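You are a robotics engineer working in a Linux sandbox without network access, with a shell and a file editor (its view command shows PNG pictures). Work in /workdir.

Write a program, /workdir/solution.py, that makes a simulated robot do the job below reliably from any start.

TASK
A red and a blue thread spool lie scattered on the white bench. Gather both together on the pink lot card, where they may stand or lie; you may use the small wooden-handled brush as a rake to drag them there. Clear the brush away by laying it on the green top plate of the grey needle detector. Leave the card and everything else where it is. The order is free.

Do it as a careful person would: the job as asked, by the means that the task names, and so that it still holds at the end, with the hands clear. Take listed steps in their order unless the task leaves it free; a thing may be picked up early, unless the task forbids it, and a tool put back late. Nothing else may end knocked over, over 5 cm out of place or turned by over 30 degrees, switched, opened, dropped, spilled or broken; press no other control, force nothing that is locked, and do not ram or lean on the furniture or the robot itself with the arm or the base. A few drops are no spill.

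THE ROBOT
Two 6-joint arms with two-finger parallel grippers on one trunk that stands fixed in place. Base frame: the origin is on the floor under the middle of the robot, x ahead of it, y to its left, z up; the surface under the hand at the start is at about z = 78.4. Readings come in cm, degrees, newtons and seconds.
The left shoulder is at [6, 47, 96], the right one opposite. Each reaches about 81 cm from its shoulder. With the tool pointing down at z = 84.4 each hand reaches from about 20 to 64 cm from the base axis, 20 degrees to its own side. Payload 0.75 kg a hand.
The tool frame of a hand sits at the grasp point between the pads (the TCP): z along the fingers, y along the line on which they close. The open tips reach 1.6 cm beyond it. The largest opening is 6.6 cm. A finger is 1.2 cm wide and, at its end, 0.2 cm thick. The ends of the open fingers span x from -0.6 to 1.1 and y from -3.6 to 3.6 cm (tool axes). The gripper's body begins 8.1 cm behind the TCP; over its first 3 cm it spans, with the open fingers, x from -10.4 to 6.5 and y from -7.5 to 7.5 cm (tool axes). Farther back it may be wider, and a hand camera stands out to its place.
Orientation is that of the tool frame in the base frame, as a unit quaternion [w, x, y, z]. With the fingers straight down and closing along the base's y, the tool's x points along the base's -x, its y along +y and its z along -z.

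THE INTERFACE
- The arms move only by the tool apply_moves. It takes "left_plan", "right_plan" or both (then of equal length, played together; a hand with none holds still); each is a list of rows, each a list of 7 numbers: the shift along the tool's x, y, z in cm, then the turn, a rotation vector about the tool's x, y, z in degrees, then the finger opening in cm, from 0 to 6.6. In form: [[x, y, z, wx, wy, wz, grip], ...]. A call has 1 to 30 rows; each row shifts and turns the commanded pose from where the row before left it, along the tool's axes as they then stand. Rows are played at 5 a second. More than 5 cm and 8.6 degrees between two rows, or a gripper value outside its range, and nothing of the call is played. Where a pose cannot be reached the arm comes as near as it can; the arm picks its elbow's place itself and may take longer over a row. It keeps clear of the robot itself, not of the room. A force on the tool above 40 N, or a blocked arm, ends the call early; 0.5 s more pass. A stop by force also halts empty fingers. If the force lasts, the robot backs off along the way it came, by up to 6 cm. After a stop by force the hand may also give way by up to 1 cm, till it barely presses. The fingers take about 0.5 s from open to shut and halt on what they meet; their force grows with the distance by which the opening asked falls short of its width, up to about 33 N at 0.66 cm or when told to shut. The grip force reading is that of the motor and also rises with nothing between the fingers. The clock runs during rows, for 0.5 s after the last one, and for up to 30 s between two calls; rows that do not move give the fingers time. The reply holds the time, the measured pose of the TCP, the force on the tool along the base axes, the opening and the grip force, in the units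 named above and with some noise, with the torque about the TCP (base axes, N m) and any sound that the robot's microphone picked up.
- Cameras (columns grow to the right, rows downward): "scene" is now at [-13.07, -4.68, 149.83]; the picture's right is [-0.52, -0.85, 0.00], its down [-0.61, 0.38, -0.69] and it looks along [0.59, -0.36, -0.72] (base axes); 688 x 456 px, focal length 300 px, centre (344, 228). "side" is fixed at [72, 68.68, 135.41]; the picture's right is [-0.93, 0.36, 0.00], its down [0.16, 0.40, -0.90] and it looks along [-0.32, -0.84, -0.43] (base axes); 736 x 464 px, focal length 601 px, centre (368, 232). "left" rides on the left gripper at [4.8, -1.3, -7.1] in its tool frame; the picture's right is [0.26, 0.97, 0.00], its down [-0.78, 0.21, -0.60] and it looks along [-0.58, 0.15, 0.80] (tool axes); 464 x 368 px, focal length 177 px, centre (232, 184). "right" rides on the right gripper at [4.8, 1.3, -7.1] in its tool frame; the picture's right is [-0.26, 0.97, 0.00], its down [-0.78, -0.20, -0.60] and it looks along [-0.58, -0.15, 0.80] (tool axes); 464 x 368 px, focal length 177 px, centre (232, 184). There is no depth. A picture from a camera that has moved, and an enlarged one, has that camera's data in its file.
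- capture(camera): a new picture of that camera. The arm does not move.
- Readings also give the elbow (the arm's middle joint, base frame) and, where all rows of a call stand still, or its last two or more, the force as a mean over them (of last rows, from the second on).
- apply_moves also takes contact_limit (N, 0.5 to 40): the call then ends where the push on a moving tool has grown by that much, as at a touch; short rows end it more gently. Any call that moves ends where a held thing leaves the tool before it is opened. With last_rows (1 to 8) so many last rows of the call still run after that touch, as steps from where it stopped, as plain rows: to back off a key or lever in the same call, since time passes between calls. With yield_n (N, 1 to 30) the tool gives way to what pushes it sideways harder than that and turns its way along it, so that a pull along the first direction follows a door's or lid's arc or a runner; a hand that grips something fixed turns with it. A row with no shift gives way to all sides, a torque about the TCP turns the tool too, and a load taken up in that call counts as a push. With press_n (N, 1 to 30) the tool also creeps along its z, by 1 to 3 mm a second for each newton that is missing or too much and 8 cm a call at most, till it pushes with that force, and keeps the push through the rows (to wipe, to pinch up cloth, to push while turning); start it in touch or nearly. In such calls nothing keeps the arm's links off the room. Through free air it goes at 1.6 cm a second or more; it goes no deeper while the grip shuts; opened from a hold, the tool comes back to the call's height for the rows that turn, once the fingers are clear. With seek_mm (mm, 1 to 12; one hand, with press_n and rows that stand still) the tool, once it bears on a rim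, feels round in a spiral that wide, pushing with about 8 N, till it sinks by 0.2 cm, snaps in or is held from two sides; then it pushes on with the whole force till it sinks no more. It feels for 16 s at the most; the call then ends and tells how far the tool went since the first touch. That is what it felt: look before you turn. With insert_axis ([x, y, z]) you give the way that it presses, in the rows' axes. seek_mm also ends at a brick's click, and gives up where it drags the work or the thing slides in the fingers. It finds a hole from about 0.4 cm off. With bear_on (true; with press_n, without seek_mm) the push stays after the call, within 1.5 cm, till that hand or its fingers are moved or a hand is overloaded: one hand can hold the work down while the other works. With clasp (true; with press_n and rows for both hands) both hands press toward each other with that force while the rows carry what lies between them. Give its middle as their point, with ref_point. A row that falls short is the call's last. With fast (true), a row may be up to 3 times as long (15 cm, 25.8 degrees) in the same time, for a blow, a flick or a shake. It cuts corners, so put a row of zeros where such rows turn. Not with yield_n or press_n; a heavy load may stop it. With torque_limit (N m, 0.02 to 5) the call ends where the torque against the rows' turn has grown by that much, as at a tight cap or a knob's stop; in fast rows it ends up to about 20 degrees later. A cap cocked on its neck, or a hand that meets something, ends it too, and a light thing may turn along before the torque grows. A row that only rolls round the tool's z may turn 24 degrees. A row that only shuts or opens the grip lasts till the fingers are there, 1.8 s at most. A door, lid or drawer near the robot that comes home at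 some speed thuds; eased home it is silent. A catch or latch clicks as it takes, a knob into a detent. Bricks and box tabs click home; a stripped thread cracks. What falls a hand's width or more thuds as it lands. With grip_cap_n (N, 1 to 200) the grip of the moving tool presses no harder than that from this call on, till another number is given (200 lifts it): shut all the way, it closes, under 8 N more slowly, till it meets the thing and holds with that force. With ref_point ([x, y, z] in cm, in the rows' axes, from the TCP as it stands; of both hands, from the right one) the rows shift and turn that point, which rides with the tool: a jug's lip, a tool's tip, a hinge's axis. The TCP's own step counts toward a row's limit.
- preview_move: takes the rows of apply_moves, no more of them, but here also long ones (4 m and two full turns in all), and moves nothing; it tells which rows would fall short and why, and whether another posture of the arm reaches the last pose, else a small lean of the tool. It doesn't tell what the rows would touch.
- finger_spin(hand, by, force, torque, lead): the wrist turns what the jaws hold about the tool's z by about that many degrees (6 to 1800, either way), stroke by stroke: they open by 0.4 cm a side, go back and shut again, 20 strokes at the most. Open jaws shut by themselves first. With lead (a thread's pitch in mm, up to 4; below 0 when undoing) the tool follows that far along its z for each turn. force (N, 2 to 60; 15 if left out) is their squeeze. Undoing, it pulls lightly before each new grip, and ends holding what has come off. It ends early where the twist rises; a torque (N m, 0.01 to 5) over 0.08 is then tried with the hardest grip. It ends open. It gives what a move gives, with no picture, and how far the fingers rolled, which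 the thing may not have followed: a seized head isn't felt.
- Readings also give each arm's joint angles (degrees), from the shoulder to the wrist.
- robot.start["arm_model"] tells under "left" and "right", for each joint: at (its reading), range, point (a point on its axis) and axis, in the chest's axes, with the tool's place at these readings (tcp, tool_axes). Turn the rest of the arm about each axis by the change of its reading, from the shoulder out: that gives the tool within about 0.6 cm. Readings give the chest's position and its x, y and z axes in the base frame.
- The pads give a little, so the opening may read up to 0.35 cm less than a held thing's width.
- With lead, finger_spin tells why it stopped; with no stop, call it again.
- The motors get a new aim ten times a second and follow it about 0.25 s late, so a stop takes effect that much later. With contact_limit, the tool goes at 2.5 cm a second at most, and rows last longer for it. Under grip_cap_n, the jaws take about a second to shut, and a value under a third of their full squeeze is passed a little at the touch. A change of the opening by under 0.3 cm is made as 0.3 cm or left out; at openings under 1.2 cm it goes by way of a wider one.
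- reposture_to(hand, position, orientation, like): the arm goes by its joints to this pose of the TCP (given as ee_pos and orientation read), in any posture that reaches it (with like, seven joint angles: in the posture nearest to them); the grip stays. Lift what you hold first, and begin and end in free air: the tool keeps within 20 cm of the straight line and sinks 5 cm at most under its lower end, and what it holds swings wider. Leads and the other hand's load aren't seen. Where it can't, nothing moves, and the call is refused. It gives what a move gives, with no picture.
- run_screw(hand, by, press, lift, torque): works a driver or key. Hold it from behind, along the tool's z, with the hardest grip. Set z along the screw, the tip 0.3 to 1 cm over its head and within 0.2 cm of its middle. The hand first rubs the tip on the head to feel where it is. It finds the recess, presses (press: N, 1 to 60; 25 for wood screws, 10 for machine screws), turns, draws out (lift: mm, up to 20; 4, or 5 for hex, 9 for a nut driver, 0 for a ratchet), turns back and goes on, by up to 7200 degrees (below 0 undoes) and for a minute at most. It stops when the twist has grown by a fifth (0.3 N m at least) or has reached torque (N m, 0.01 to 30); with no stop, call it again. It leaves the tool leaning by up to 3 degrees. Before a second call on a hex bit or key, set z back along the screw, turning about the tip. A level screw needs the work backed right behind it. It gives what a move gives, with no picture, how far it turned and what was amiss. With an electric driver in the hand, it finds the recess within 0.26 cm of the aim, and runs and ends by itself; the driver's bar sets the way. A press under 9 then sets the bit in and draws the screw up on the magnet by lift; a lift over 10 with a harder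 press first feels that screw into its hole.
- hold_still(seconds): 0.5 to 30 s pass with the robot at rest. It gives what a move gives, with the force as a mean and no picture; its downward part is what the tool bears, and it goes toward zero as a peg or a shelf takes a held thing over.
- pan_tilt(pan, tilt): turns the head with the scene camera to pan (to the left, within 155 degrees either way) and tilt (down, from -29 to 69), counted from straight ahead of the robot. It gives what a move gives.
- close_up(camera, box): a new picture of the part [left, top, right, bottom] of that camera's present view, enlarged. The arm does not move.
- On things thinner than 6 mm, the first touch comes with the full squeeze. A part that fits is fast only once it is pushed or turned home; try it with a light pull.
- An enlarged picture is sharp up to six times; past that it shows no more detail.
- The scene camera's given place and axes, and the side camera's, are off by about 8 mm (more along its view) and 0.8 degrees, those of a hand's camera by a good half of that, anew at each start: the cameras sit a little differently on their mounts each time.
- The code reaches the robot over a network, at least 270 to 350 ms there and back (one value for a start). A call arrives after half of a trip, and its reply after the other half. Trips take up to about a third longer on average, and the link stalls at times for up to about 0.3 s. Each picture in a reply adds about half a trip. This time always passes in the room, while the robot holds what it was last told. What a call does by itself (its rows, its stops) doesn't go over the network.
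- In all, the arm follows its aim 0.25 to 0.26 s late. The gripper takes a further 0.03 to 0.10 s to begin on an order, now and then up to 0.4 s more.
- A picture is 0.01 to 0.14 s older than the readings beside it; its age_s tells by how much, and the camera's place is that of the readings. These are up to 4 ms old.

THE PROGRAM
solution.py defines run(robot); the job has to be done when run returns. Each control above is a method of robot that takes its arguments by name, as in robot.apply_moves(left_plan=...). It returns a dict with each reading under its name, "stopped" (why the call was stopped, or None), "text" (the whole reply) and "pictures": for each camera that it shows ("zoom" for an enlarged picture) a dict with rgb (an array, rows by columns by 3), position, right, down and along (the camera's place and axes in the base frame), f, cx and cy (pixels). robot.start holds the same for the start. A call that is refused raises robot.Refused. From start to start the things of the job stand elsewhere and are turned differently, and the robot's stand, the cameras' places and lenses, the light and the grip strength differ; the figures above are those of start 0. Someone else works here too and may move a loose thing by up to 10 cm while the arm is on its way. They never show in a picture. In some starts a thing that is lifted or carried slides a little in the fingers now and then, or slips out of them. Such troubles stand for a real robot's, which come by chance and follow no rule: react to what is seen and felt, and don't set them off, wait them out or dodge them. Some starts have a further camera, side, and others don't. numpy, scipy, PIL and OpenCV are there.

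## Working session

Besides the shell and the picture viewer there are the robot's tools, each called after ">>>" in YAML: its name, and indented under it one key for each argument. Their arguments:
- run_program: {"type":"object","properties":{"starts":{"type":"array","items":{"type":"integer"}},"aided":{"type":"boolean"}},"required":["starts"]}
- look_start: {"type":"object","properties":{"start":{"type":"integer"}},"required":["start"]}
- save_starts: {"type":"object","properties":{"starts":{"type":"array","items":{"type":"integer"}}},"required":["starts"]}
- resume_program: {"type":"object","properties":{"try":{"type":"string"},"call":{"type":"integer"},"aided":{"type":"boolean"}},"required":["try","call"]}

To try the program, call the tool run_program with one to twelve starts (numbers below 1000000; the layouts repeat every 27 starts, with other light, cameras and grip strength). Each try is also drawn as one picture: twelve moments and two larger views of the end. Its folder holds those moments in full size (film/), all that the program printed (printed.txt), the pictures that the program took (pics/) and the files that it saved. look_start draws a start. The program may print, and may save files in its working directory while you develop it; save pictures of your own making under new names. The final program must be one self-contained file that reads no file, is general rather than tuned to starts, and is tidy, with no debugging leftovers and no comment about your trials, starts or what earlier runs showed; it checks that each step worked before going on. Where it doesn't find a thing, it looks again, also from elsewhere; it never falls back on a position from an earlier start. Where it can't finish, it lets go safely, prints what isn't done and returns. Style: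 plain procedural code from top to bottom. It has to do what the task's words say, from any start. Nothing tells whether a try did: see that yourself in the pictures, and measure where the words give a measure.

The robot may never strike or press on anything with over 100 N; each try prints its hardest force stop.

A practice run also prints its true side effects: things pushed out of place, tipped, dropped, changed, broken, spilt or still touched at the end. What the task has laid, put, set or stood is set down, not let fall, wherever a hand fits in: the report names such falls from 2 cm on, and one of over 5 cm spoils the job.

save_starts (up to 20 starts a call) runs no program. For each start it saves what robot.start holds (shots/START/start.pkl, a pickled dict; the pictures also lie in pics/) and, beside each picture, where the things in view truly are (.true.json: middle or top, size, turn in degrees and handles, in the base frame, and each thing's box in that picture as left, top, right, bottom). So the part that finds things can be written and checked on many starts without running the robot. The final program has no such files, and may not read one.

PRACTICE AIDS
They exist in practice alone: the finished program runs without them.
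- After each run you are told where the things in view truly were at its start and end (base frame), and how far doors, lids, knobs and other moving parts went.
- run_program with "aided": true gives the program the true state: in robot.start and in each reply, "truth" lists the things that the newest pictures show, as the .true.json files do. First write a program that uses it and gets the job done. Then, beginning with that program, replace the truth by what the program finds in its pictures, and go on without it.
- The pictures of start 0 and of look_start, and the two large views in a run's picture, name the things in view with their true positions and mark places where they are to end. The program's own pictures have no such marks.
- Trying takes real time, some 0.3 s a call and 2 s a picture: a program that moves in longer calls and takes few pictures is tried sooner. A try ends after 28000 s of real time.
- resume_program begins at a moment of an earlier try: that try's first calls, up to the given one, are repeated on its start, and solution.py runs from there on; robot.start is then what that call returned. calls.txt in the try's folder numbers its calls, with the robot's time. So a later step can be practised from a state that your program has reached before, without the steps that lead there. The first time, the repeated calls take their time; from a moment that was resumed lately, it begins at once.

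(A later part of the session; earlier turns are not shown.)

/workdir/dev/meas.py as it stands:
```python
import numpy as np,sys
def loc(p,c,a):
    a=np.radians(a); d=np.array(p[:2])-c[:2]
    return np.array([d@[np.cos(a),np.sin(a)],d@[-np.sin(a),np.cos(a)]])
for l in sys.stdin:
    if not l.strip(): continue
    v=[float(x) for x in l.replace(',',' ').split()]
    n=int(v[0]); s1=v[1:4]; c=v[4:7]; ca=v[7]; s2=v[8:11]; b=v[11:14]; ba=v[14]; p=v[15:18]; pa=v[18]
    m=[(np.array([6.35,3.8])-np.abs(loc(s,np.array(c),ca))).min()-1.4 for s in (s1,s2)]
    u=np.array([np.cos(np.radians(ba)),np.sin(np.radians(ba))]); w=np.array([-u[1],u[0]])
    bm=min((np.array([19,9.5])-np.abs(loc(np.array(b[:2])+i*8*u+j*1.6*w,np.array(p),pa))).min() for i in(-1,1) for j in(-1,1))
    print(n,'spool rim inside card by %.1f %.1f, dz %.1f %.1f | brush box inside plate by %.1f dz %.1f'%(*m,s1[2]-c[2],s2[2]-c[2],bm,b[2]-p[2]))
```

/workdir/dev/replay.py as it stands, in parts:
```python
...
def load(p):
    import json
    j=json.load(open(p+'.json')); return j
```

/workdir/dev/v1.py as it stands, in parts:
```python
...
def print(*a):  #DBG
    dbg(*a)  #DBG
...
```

>>> run_program:
  starts: [318,319,320,321,322,323,324,325,326]

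```text
start 318: the program ran to its end; ended at 164 s after 123 calls; force stops 0; side effects: none; picture: runs/030_start318/film.png
truly, at the start (base frame, cm): thread spool middle [43.6, 19.1, 79.7], turned -42.0 degrees; lot card top [39.2, -3.4, 77.6], turned 86.0 degrees; thread spool middle [29.5, 10.4, 79.7], turned -23.0 degrees; suede brush middle [41.8, -38.6, 79.0], turned -75.0 degrees; detector plate top [77.6, -18.7, 85.7], turned -88.0 degrees; lot card middle [39.2, -3.4, 77.6], turned 89.0 degrees; count key middle [55.7, 0.4, 82.7], slid to -0.0 (shut 0.0, open 0.5); zero key middle [55.7, -1.6, 82.7], slid to -0.0 (shut 0.0, open 0.5); tally counter middle [55.7, -0.4, 80.0], turned -88.0 degrees; single boot upper from beside the counter middle [61.4, 15.4, 84.2]; detector test card middle [57.0, -10.4, 77.8], turned -82.0 degrees; eraser middle [56.4, -37.9, 78.2], turned -18.0 degrees; single boot upper from before the crate middle [60.2, 35.1, 84.2]; detector power key middle [65.4, -35.1, 82.5], slid to -0.0 (shut 0.0, open 0.2)
truly, at the end (base frame, cm): thread spool middle [39.3, -1.7, 79.8], turned -71.0 degrees; lot card top [39.2, -3.4, 77.6], turned 86.0 degrees; thread spool middle [39.1, -5.9, 79.8], turned -43.0 degrees; suede brush middle [77.5, -29.2, 87.2], turned -161.0 degrees; detector plate top [77.6, -18.7, 85.7], turned -88.0 degrees
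truly, parts that move: count key slides from 0 (shut) to 5 (open) mm: -0 at the start, -0 to -0 on the way, -0 at the end; zero key slides from 0 (shut) to 5 (open) mm: -0 at the start, -0 to -0 on the way, -0 at the end; detector power key slides from 0 (shut) to 2 (open) mm: -0 at the start, -0 to -0 on the way, -0 at the end
Moving the brush onto the plate with the right hand.
Moving the red spool onto the card with the right hand.
Moving the blue spool onto the card with the left hand.
Done: both spools are on the card and the brush lies on the plate.

start 319: the program ran to its end; ended at 175 s after 127 calls; force stops 0; side effects: none; picture: runs/030_start319/film.png
truly, at the start (base frame, cm): thread spool middle [58.2, -11.1, 79.7], turned -150.0 degrees; lot card top [48.2, -20.5, 77.6], turned 59.0 degrees; thread spool middle [68.2, -18.4, 79.7], turned -123.0 degrees; suede brush middle [52.7, -44.6, 79.0], turned -177.0 degrees; detector plate top [78.2, -57.4, 85.7], turned -130.0 degrees; eraser middle [49.6, -57.6, 78.1], turned -60.0 degrees; detector power key middle [58.1, -61.5, 82.5], slid to -0.0 (shut 0.0, open 0.2)
truly, at the end (base frame, cm): thread spool middle [47.8, -22.9, 79.8], turned -122.0 degrees; lot card top [48.2, -20.5, 77.6], turned 59.0 degrees; thread spool middle [49.2, -18.5, 79.8], turned -146.0 degrees; suede brush middle [75.7, -57.7, 87.2], turned -168.0 degrees; detector plate top [78.2, -57.4, 85.7], turned -130.0 degrees
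truly, parts that move: detector power key slides from 0 (shut) to 2 (open) mm: -0 at the start, -0 to -0 on the way, -0 at the end; count key slides from 0 (shut) to 5 (open) mm: -0 at the start, -0 to -0 on the way, -0 at the end
Moving the brush onto the plate with the right hand.
Moving the red spool onto the card with the right hand.
Moving the blue spool onto the card with the right hand.
Done: both spools are on the card and the brush lies on the plate.

start 320: the program ran to its end; ended at 197 s after 138 calls; force stops 0; side effects: none; picture: runs/030_start320/film.png
truly, at the start (base frame, cm): thread spool middle [39.6, 9.6, 79.4], turned -170.0 degrees; lot card top [27.1, -7.3, 77.3], turned -58.0 degrees; thread spool middle [30.1, 4.5, 79.4], turned -156.0 degrees; suede brush middle [28.2, -30.7, 78.7], turned 75.0 degrees; detector plate top [74.5, -18.5, 85.4], turned -86.0 degrees; lot card middle [27.1, -7.3, 77.3], turned -55.0 degrees; count key middle [54.0, 0.9, 82.4], slid to -0.0 (shut 0.0, open 0.5); zero key middle [54.1, -1.1, 82.4], slid to -0.0 (shut 0.0, open 0.5); tally counter middle [54.1, 0.1, 79.7], turned -88.0 degrees; single boot upper from beside the counter middle [59.7, 15.9, 83.9]; detector test card middle [55.4, -9.8, 77.5], turned -82.0 degrees
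truly, at the end (base frame, cm): thread spool middle [28.6, -8.9, 79.5], turned 179.0 degrees; lot card top [27.1, -7.3, 77.3], turned -58.0 degrees; thread spool middle [25.7, -4.9, 79.5], turned -166.0 degrees; suede brush middle [74.1, -23.7, 86.9], turned -138.0 degrees; detector plate top [74.5, -18.5, 85.4], turned -86.0 degrees
truly, parts that move: count key slides from 0 (shut) to 5 (open) mm: -0 at the start, -0 to -0 on the way, -0 at the end; zero key slides from 0 (shut) to 5 (open) mm: -0 at the start, -0 to -0 on the way, -0 at the end; detector power key slides from 0 (shut) to 2 (open) mm: -0 at the start, -0 to -0 on the way, -0 at the end
Moving the brush onto the plate with the right hand.
The brush is not where it was seen.
Moving the brush onto the plate with the right hand.
Moving the red spool onto the card with the left hand.
Moving the blue spool onto the card with the left hand.
Done: both spools are on the card and the brush lies on the plate.

start 321: the program ran to its end; ended at 198 s after 148 calls; force stops 0; side effects: none; picture: runs/030_start321/film.png
truly, at the start (base frame, cm): thread spool middle [39.9, 24.6, 80.1], turned 107.0 degrees; lot card top [39.2, 2.1, 78.0], turned -13.0 degrees; thread spool middle [26.1, -2.4, 80.1], turned -110.0 degrees; suede brush middle [36.5, -29.6, 79.3], turned -59.0 degrees; detector plate top [73.7, -16.7, 86.0], turned -91.0 degrees; lot card middle [39.2, 2.1, 77.9], turned -10.0 degrees; count key middle [52.6, 3.3, 83.0], slid to -0.0 (shut 0.0, open 0.5); zero key middle [52.6, 1.3, 83.0], slid to -0.0 (shut 0.0, open 0.5); tally counter middle [52.6, 2.5, 80.3], turned -91.0 degrees; single boot upper from beside the counter middle [58.9, 18.0, 84.6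]; detector test card middle [53.5, -7.5, 78.2], turned -85.0 degrees; eraser middle [51.6, -35.0, 78.5], turned -21.0 degrees; detector power key middle [60.7, -32.6, 82.8], slid to -0.0 (shut 0.0, open 0.2); single boot upper from before the crate middle [58.6, 37.8, 84.6]; needle detector middle [72.9, -16.7, 82.0], turned -91.0 degrees
truly, at the end (base frame, cm): thread spool middle [36.2, 2.0, 80.1], turned 118.0 degrees; lot card top [39.2, 2.1, 78.0], turned -13.0 degrees; thread spool middle [41.1, 1.8, 80.1], turned -58.0 degrees; suede brush middle [72.6, -25.8, 87.5], turned -147.0 degrees; detector plate top [73.7, -16.7, 86.0], turned -91.0 degrees; single boot upper from before the crate middle [58.6, 37.8, 84.6]; eraser middle [51.6, -35.0, 78.5], turned -21.0 degrees
truly, parts that move: count key slides from 0 (shut) to 5 (open) mm: -0 at the start, -0 to -0 on the way, -0 at the end; zero key slides from 0 (shut) to 5 (open) mm: -0 at the start, -0 to -0 on the way, -0 at the end; detector power key slides from 0 (shut) to 2 (open) mm: -0 at the start, -0 to -0 on the way, -0 at the end
Moving the brush onto the plate with the right hand.
The brush is not where it was seen.
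Moving the brush onto the plate with the right hand.
The brush is not where it was seen.
Moving the brush onto the plate with the right hand.
Moving the red spool onto the card with the left hand.
Moving the blue spool onto the card with the left hand.
Done: both spools are on the card and the brush lies on the plate.

start 322: the program ran to its end; ended at 204 s after 144 calls; force stops 0; side effects: none; picture: runs/030_start322/film.png
truly, at the start (base frame, cm): thread spool middle [27.0, 18.2, 81.0], turned 58.0 degrees; lot card top [35.5, -0.7, 78.9], turned 157.0 degrees; thread spool middle [39.7, 12.1, 81.0], turned -38.0 degrees; suede brush middle [28.4, -34.1, 80.2], turned -66.0 degrees; detector plate top [73.7, -18.1, 87.0], turned -91.0 degrees; lot card middle [35.5, -0.7, 78.8], turned 160.0 degrees; count key middle [52.8, 2.1, 83.9], slid to -0.0 (shut 0.0, open 0.5); tally counter middle [52.8, 1.3, 81.2], turned -91.0 degrees; single boot upper from beside the counter middle [59.3, 16.8, 85.5]; eraser middle [51.6, -36.2, 79.4], turned -21.0 degrees; detector test card middle [53.6, -8.7, 79.1], turned -85.0 degrees; detector power key middle [60.7, -33.9, 83.8], slid to -0.0 (shut 0.0, open 0.2); single boot upper from before the crate middle [59.2, 36.6, 85.5]; needle detector middle [72.9, -18.1, 82.9], turned -91.0 degrees
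truly, at the end (base frame, cm): thread spool middle [38.4, -1.7, 81.0], turned 63.0 degrees; lot card top [35.5, -0.7, 78.9], turned 157.0 degrees; thread spool middle [32.9, 0.7, 81.0], turned -49.0 degrees; suede brush middle [72.7, -21.6, 88.4], turned -139.0 degrees; detector plate top [73.7, -18.1, 87.0], turned -91.0 degrees; eraser middle [51.6, -36.2, 79.4], turned -21.0 degrees; single boot upper from before the crate middle [59.2, 36.6, 85.5]
truly, parts that move: count key slides from 0 (shut) to 5 (open) mm: -0 at the start, -0 to -0 on the way, -0 at the end; detector power key slides from 0 (shut) to 2 (open) mm: -0 at the start, -0 to -0 on the way, -0 at the end
Moving the brush onto the plate with the right hand.
The brush is not where it was seen.
Moving the brush onto the plate with the right hand.
Moving the red spool onto the card with the left hand.
Moving the blue spool onto the card with the left hand.
Done: both spools are on the card and the brush lies on the plate.

start 323: the program ran to its end; ended at 184 s after 136 calls; force stops 0; side effects: none; picture: runs/030_start323/film.png
truly, at the start (base frame, cm): thread spool middle [40.0, 10.1, 79.6], turned -1.0 degrees; lot card top [28.5, -4.6, 77.5], turned 93.0 degrees; thread spool middle [38.5, 2.7, 79.6], turned 46.0 degrees; suede brush middle [32.3, -33.3, 78.9], turned -58.0 degrees; detector plate top [75.1, -21.1, 85.6], turned -92.0 degrees; lot card middle [28.5, -4.6, 77.5], turned 96.0 degrees; count key middle [55.7, 2.0, 82.6], slid to -0.0 (shut 0.0, open 0.5); tally counter middle [55.6, 1.2, 79.9], turned -92.0 degrees; detector test card middle [56.3, -8.8, 77.7], turned -86.0 degrees; single boot upper from beside the counter middle [62.3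, 16.6, 84.1]; eraser middle [53.8, -36.2, 78.0], turned -22.0 degrees; detector power key middle [61.8, -36.7, 82.4], slid to -0.0 (shut 0.0, open 0.2)
truly, at the end (base frame, cm): thread spool middle [27.9, -2.6, 79.7], turned -34.0 degrees; lot card top [28.5, -4.6, 77.5], turned 93.0 degrees; thread spool middle [28.8, -7.1, 79.7], turned 46.0 degrees; suede brush middle [75.1, -28.6, 87.1], turned -139.0 degrees; detector plate top [75.1, -21.1, 85.6], turned -92.0 degrees
truly, parts that move: count key slides from 0 (shut) to 5 (open) mm: -0 at the start, -0 to -0 on the way, -0 at the end; detector power key slides from 0 (shut) to 2 (open) mm: -0 at the start, -0 to -0 on the way, -0 at the end
Moving the brush onto the plate with the right hand.
Moving the red spool onto the card with the right hand.
Moving the blue spool onto the card with the left hand.
The blue spool is not where it was seen.
Moving the blue spool onto the card with the left hand.
Done: both spools are on the card and the brush lies on the plate.

start 324: the program ran to its end; ended at 225 s after 164 calls; force stops 0; side effects: none; picture: runs/030_start324/film.png
truly, at the start (base frame, cm): thread spool middle [42.3, 7.4, 80.4], turned 151.0 degrees; lot card top [40.5, -7.4, 78.4], turned -76.0 degrees; thread spool middle [29.5, 3.2, 80.4], turned -90.0 degrees; suede brush middle [30.3, -40.7, 79.7], turned 19.0 degrees; detector plate top [77.0, -24.6, 86.4], turned -90.0 degrees; lot card middle [40.5, -7.4, 78.3], turned -73.0 degrees; count key middle [54.8, -6.8, 83.4], slid to -0.0 (shut 0.0, open 0.5); zero key middle [54.9, -8.8, 83.4], slid to -0.0 (shut 0.0, open 0.5); tally counter middle [54.8, -7.6, 80.7], turned -89.0 degrees; single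 boot upper from beside the counter middle [60.6, 8.2, 84.9]; detector test card middle [56.1, -17.5, 78.5], turned -83.0 degrees; single boot upper from before the crate middle [59.6, 28.0, 84.9]; eraser middle [55.3, -45.1, 78.9], turned -19.0 degrees; detector power key middle [64.3, -40.7, 83.2], slid to -0.0 (shut 0.0, open 0.2)
truly, at the end (base frame, cm): thread spool middle [41.7, -9.3, 80.5], turned -168.0 degrees; lot card top [40.5, -7.4, 78.4], turned -76.0 degrees; thread spool middle [39.4, -4.9, 80.5], turned -90.0 degrees; suede brush middle [77.7, -33.7, 87.9], turned -158.0 degrees; detector plate top [77.0, -24.6, 86.4], turned -90.0 degrees
truly, parts that move: count key slides from 0 (shut) to 5 (open) mm: -0 at the start, -0 to -0 on the way, -0 at the end; zero key slides from 0 (shut) to 5 (open) mm: -0 at the start, -0 to -0 on the way, -0 at the end; detector power key slides from 0 (shut) to 2 (open) mm: -0 at the start, -0 to -0 on the way, -0 at the end
Moving the brush onto the bench with the right hand.
Moving the brush onto the plate with the right hand.
Moving the red spool onto the card with the left hand.
Moving the blue spool onto the card with the right hand.
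Done: both spools are on the card and the brush lies on the plate.

start 325: the program ran to its end; ended at 162 s after 120 calls; force stops 0; side effects: none; picture: runs/030_start325/film.png
truly, at the start (base frame, cm): thread spool middle [38.0, 17.5, 79.3], turned 59.0 degrees; lot card top [42.9, 4.3, 77.2], turned -55.0 degrees; thread spool middle [34.2, -4.4, 79.3], turned 88.0 degrees; suede brush middle [27.8, -25.1, 78.6], turned 94.0 degrees; detector plate top [76.2, -18.0, 85.3], turned -94.0 degrees; lot card middle [42.9, 4.3, 77.2], turned -52.0 degrees; count key middle [56.1, 3.1, 82.3], slid to -0.0 (shut 0.0, open 0.5); zero key middle [56.0, 1.1, 82.3], slid to -0.0 (shut 0.0, open 0.5); tally counter middle [56.1, 2.3, 79.6], turned -94.0 degrees; single boot upper from beside the counter middle [63.2, 17.5, 83.8]; detector test card middle [56.5, -7.7, 77.4], turned -88.0 degrees; eraser middle [53.3, -35.1, 77.8], turned -24.0 degrees; detector power key middle [62.5, -33.1, 82.1], slid to -0.0 (shut 0.0, open 0.2)
truly, at the end (base frame, cm): thread spool middle [40.7, 5.5, 79.4], turned 50.0 degrees; lot card top [42.9, 4.3, 77.2], turned -55.0 degrees; thread spool middle [44.4, 1.2, 79.4], turned 97.0 degrees; suede brush middle [74.4, -30.9, 86.8], turned -163.0 degrees; detector plate top [76.2, -18.0, 85.3], turned -94.0 degrees
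truly, parts that move: count key slides from 0 (shut) to 5 (open) mm: -0 at the start, -0 to -0 on the way, -0 at the end; zero key slides from 0 (shut) to 5 (open) mm: -0 at the start, -0 to -0 on the way, -0 at the end; detector power key slides from 0 (shut) to 2 (open) mm: -0 at the start, -0 to -0 on the way, -0 at the end
Moving the brush onto the plate with the right hand.
Moving the red spool onto the card with the left hand.
Moving the blue spool onto the card with the left hand.
Done: both spools are on the card and the brush lies on the plate.

start 326: the program ran to its end; ended at 177 s after 123 calls; force stops 0; side effects: none; picture: runs/030_start326/film.png
truly, at the start (base frame, cm): thread spool middle [61.5, 26.0, 80.5], turned -83.0 degrees; lot card top [50.7, 4.6, 78.5], turned -52.0 degrees; thread spool middle [57.0, 14.5, 80.5], turned -34.0 degrees; suede brush middle [35.6, -9.3, 79.8], turned -142.0 degrees; detector plate top [77.1, -21.6, 86.5], turned -129.0 degrees; eraser middle [48.5, -22.4, 79.0], turned -59.0 degrees; lot card middle [50.7, 4.6, 78.4], turned -49.0 degrees; detector power key middle [57.1, -26.1, 83.3], slid to -0.0 (shut 0.0, open 0.2)
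truly, at the end (base frame, cm): thread spool middle [52.0, 3.0, 80.6], turned -110.0 degrees; lot card top [50.7, 4.6, 78.5], turned -52.0 degrees; thread spool middle [49.1, 6.3, 80.6], turned -43.0 degrees; suede brush middle [74.4, -24.6, 88.0], turned -164.0 degrees; detector plate top [77.1, -21.6, 86.5], turned -129.0 degrees
truly, parts that move: detector power key slides from 0 (shut) to 2 (open) mm: -0 at the start, -0 to -0 on the way, -0 at the end; zero key slides from 0 (shut) to 5 (open) mm: -0 at the start, -0 to -0 on the way, -0 at the end; count key slides from 0 (shut) to 5 (open) mm: -0 at the start, -0 to -0 on the way, -0 at the end
Moving the brush onto the plate with the right hand.
Moving the red spool onto the card with the left hand.
Moving the blue spool onto the card with the left hand.
Done: both spools are on the card and the brush lies on the plate.
```

```bash
cd /workdir && python dev/meas.py <<'E'
318 39.3 -1.7 79.8 39.2 -3.4 77.6 86 39.1 -5.9 79.8 77.5 -29.2 87.2 -161 77.6 -18.7 85.7 -88
319 47.8 -22.9 79.8 48.2 -20.5 77.6 59 49.2 -18.5 79.8 75.7 -57.7 87.2 -168 78.2 -57.4 85.7 -130
320 28.6 -8.9 79.5 27.1 -7.3 77.3 -58 25.7 -4.9 79.5 74.1 -23.7 86.9 -138 74.5 -18.5 85.4 -86
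321 36.2 2.0 80.1 39.2 2.1 78.0 -13 41.1 1.8 80.1 72.6 -25.8 87.5 -147 73.7 -16.7 86.0 -91
322 38.4 -1.7 81.0 35.5 -0.7 78.9 157 32.9 0.7 81.0 72.7 -21.6 88.4 -139 73.7 -18.1 87.0 -91
323 27.9 -2.6 79.7 28.5 -4.6 77.5 93 28.8 -7.1 79.7 75.1 -28.6 87.1 -139 75.1 -21.1 85.6 -92
324 41.7 -9.3 80.5 40.5 -7.4 78.4 -76 39.4 -4.9 80.5 77.7 -33.7 87.9 -158 77.0 -24.6 86.4 -90
325 40.7 5.5 79.4 42.9 4.3 77.2 -55 44.4 1.2 79.4 74.4 -30.9 86.8 -163 76.2 -18.0 85.3 -94
326 52.0 3.0 80.6 50.7 4.6 78.5 -52 49.1 6.3 80.6 74.4 -24.6 88.0 -164 77.1 -21.6 86.5 -129
E
python - <<'E'
import glob,cv2,numpy as np,os,json
tiles=[]
for d in sorted(glob.glob('runs/02[89]_*')+glob.glob('runs/030_*')):
    p=sorted(glob.glob(d+'/pics/*.png'))
    last=max(i for i,f in enumerate(p) if f.endswith('scene.png'))
    z=p[last+1:]
    ims=[cv2.resize(cv2.imread(z[i]),(230,152),interpolation=cv2.INTER_AREA) for i in (1,2)]
    t=np.hstack(ims); cv2.putText(t,d[-3:],(3,18),0,0.6,(0,0,255),2); tiles.append(t)
tiles+= [np.zeros_like(tiles[0])]*(28-len(tiles))
cv2.imwrite('/tmp/ends.png',np.vstack([np.hstack(tiles[i:i+4]) for i in range(0,28,4)]))
E
```

```text
318 spool rim inside card by 2.4 2.3, dz 2.2 2.2 | brush box inside plate by 0.9 dz 1.5
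319 spool rim inside card by 1.5 2.2, dz 2.2 2.2 | brush box inside plate by 1.6 dz 1.5
320 spool rim inside card by 2.0 2.2, dz 2.2 2.2 | brush box inside plate by 1.4 dz 1.5
321 spool rim inside card by 1.6 2.3, dz 2.1 2.1 | brush box inside plate by 1.0 dz 1.5
322 spool rim inside card by 1.9 2.0, dz 2.1 2.1 | brush box inside plate by 1.5 dz 1.4
323 spool rim inside card by 1.9 2.2, dz 2.2 2.2 | brush box inside plate by 2.3 dz 1.5
324 spool rim inside card by 1.7 1.9, dz 2.1 2.1 | brush box inside plate by 0.8 dz 1.5
325 spool rim inside card by 1.3 1.6, dz 2.2 2.2 | brush box inside plate by 0.6 dz 1.5
326 spool rim inside card by 2.4 2.2, dz 2.1 2.1 | brush box inside plate by 3.4 dz 1.5
```

View /tmp/ends.png

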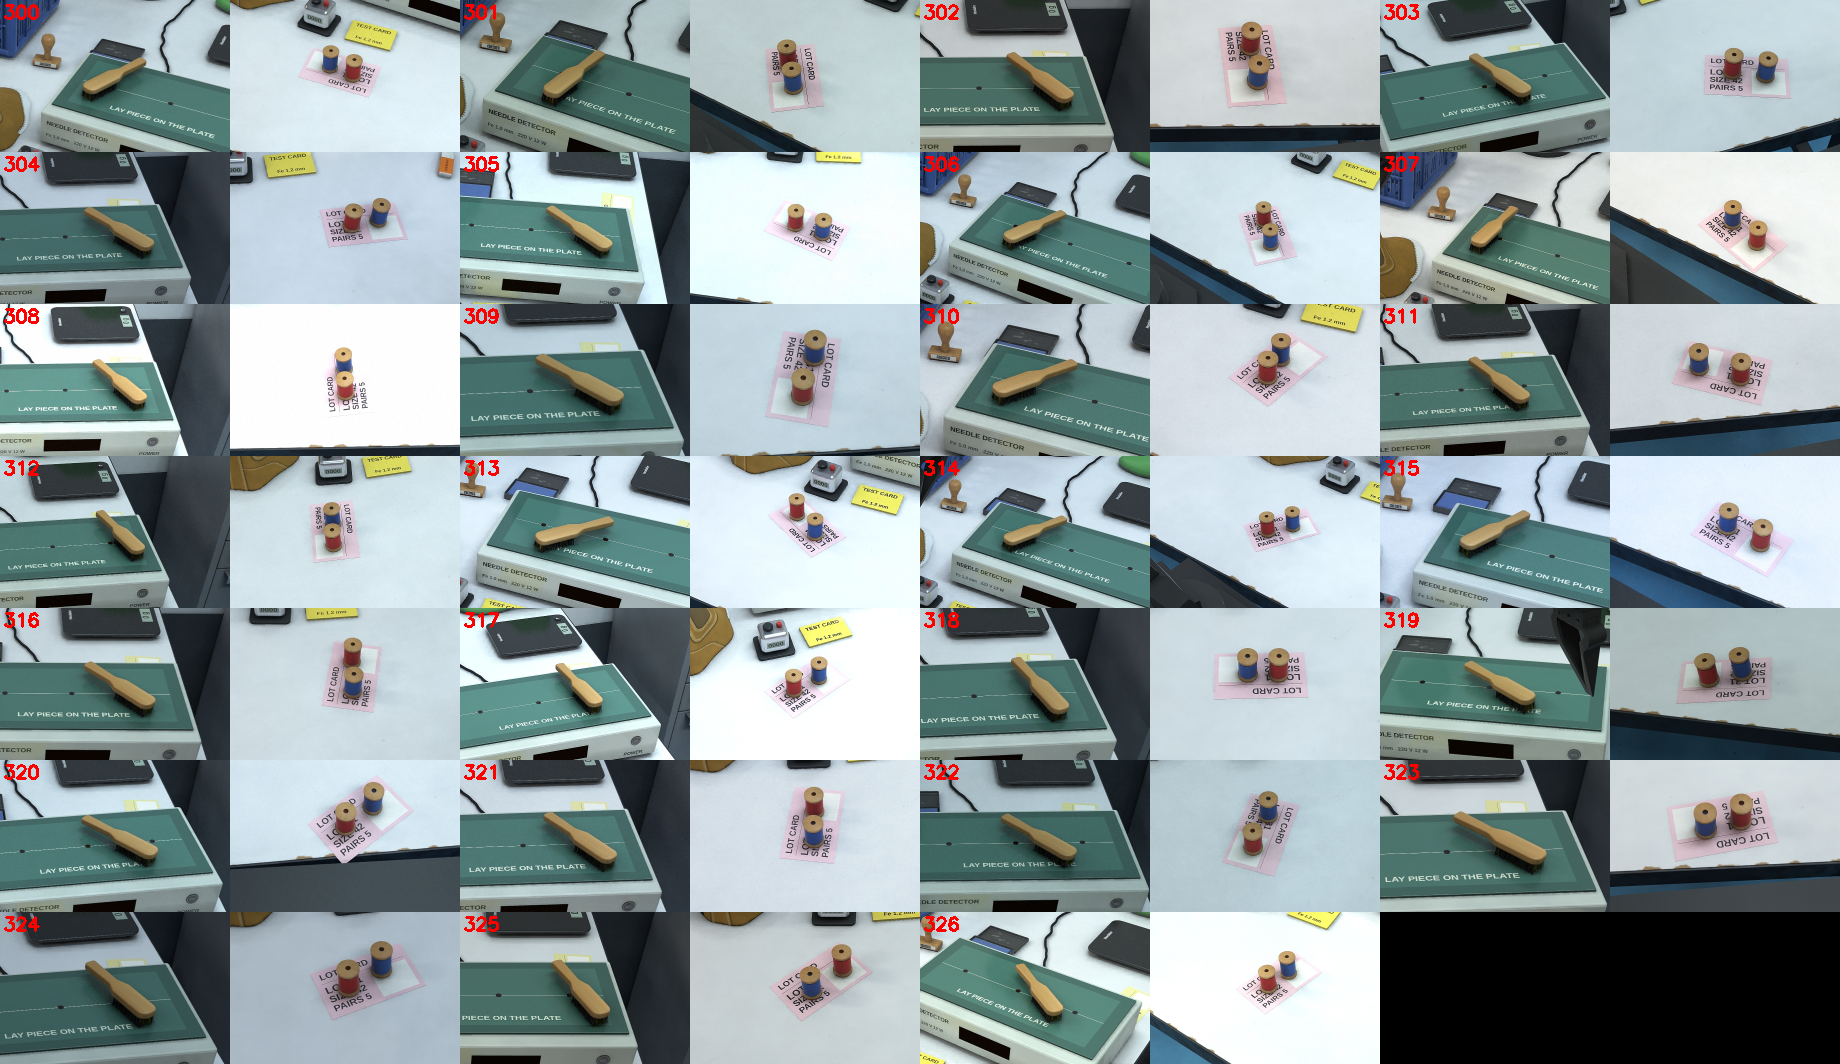

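```bash
cd /workdir && cmp solution.py dev/final2.py && cmp solution.py runs/030_start326/solution.py && echo same; grep -c -E "not where|another grip" runs/02[89]_*/printed.txt runs/030_*/printed.txt | grep -v ':0' ; grep -l -E "slipped|missed|blocked|not clear|could not" runs/02[89]_*/printed.txt runs/030_*/printed.txt
python - <<'E'
import glob,cv2,numpy as np,os,json
tiles=[]
for d in sorted(glob.glob('runs/02[89]_*')+glob.glob('runs/030_*')):
    lines=open(d+'/printed.txt').read().split('\n')
    sc=sorted(glob.glob(d+'/pics/*scene.png'))
    moves=[l for l in lines if l.startswith('Moving')]
    k=-1
    sc=sc[-(len(moves)+1):]
    for l in lines:
        if l.startswith('Moving'): k+=1
        elif l.startswith('The'):
            a,b=[cv2.imread(f) for f in sc[k:k+2]]
            diff=cv2.GaussianBlur(np.abs(a.astype(float)-b).max(2),(0,0),2)
            y,x=np.unravel_index(diff.argmax(),diff.shape)
            x0,y0=int(np.clip(x-55,0,a.shape[1]-110)),int(np.clip(y-45,0,a.shape[0]-90))
            t=np.hstack([cv2.resize(i[y0:y0+90,x0:x0+110],None,fx=2,fy=2,interpolation=cv2.INTER_CUBIC) for i in (a,b)]+[np.zeros((180,10,3),np.uint8)])
            cv2.putText(t,d[-3:]+' '+l[4:30],(3,14),0,0.5,(0,0,255),1); tiles.append(t)
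print(len(tiles))
tiles+= [np.zeros_like(tiles[0])]*(-len(tiles)%4)
cv2.imwrite('/tmp/retries.png',np.vstack([np.hstack(tiles[i:i+4]) for i in range(0,len(tiles),4)]))
E
```

```text
same
runs/028_start300/printed.txt:1
runs/028_start302/printed.txt:1
runs/028_start305/printed.txt:1
runs/028_start306/printed.txt:1
runs/029_start309/printed.txt:1
runs/029_start310/printed.txt:1
runs/029_start312/printed.txt:2
runs/029_start313/printed.txt:1
runs/029_start317/printed.txt:1
runs/030_start320/printed.txt:1
runs/030_start321/printed.txt:2
runs/030_start322/printed.txt:1
runs/030_start323/printed.txt:1
runs/028_start305/printed.txt
16
```

View /tmp/retries.png

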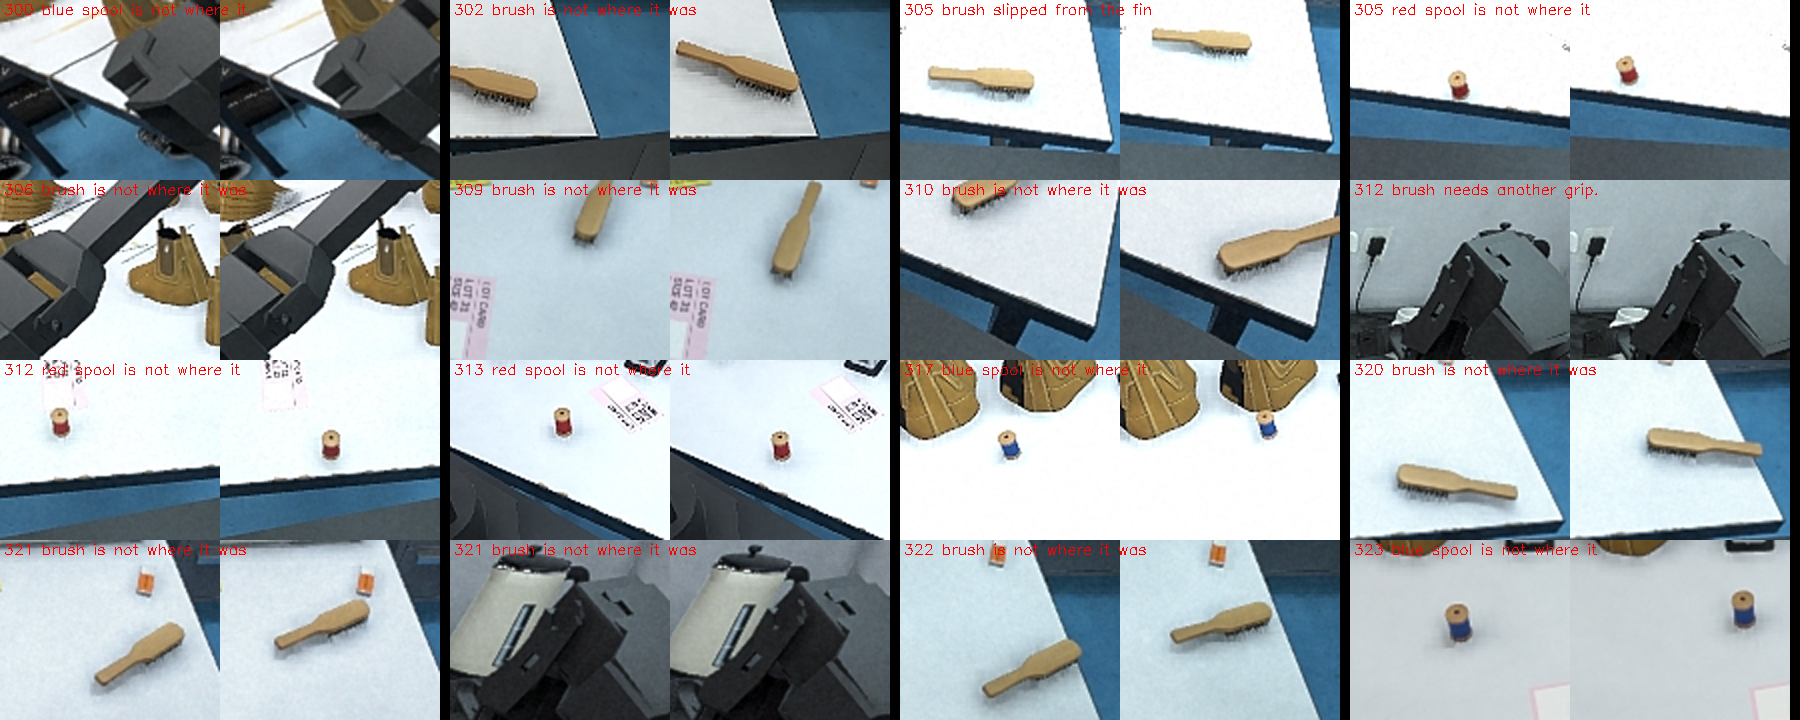

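```bash
cd /workdir && python - <<'E'
import glob,cv2,numpy as np,os,json
rows=[]
for d,want,pt in (('runs/028_start300',0,(36,50.8,80)),('runs/028_start306',0,(37,26,79)),('runs/029_start312',0,(36.4,-26.5,79)),('runs/030_start321',1,(42,-32,79))):
    lines=open(d+'/printed.txt').read().split('\n')
    allp=sorted(glob.glob(d+'/pics/*.png'))
    sc=[f for f in allp if f.endswith('scene.png')]
    moves=[l for l in lines if l.startswith('Moving')]
    sc=sc[-(len(moves)+1):]; k=-1; n=-1
    for l in lines:
        if l.startswith('Moving'): k+=1
        elif l.startswith('The'):
            n+=1
            if n!=want: continue
            c=json.load(open(sc[k][:-3]+'json'))
            ims=[cv2.imread(f) for f in sc[k:k+2]]
            hand=cv2.imread(allp[allp.index(sc[k+1])-1])
            t=np.hstack([cv2.resize(i[120:380,170:520],(470,350)) for i in ims]+[cv2.resize(hand,(440,350))])
            cv2.putText(t,d[-3:]+' '+l,(3,14),0,0.5,(0,0,255),1); rows.append(t)
cv2.imwrite('/tmp/r2.png',np.vstack(rows))
E
```

```text
(no output)
```

View /tmp/r2.png

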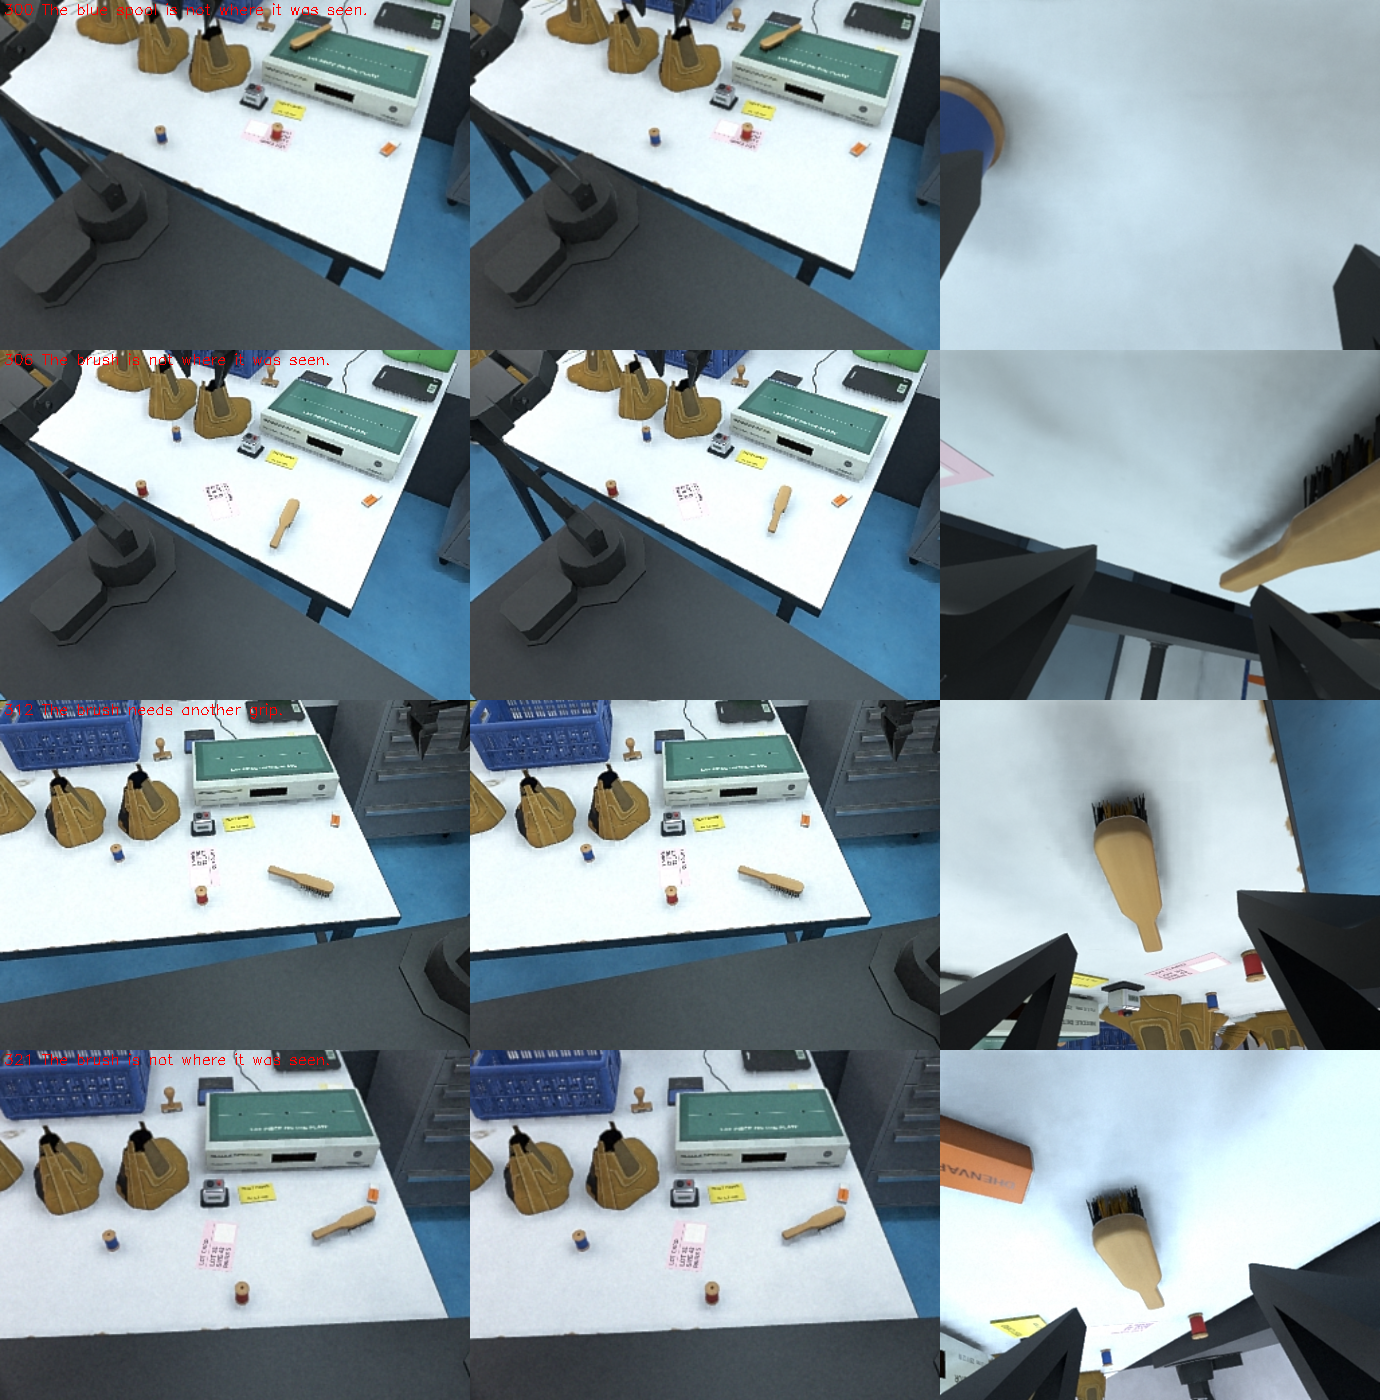

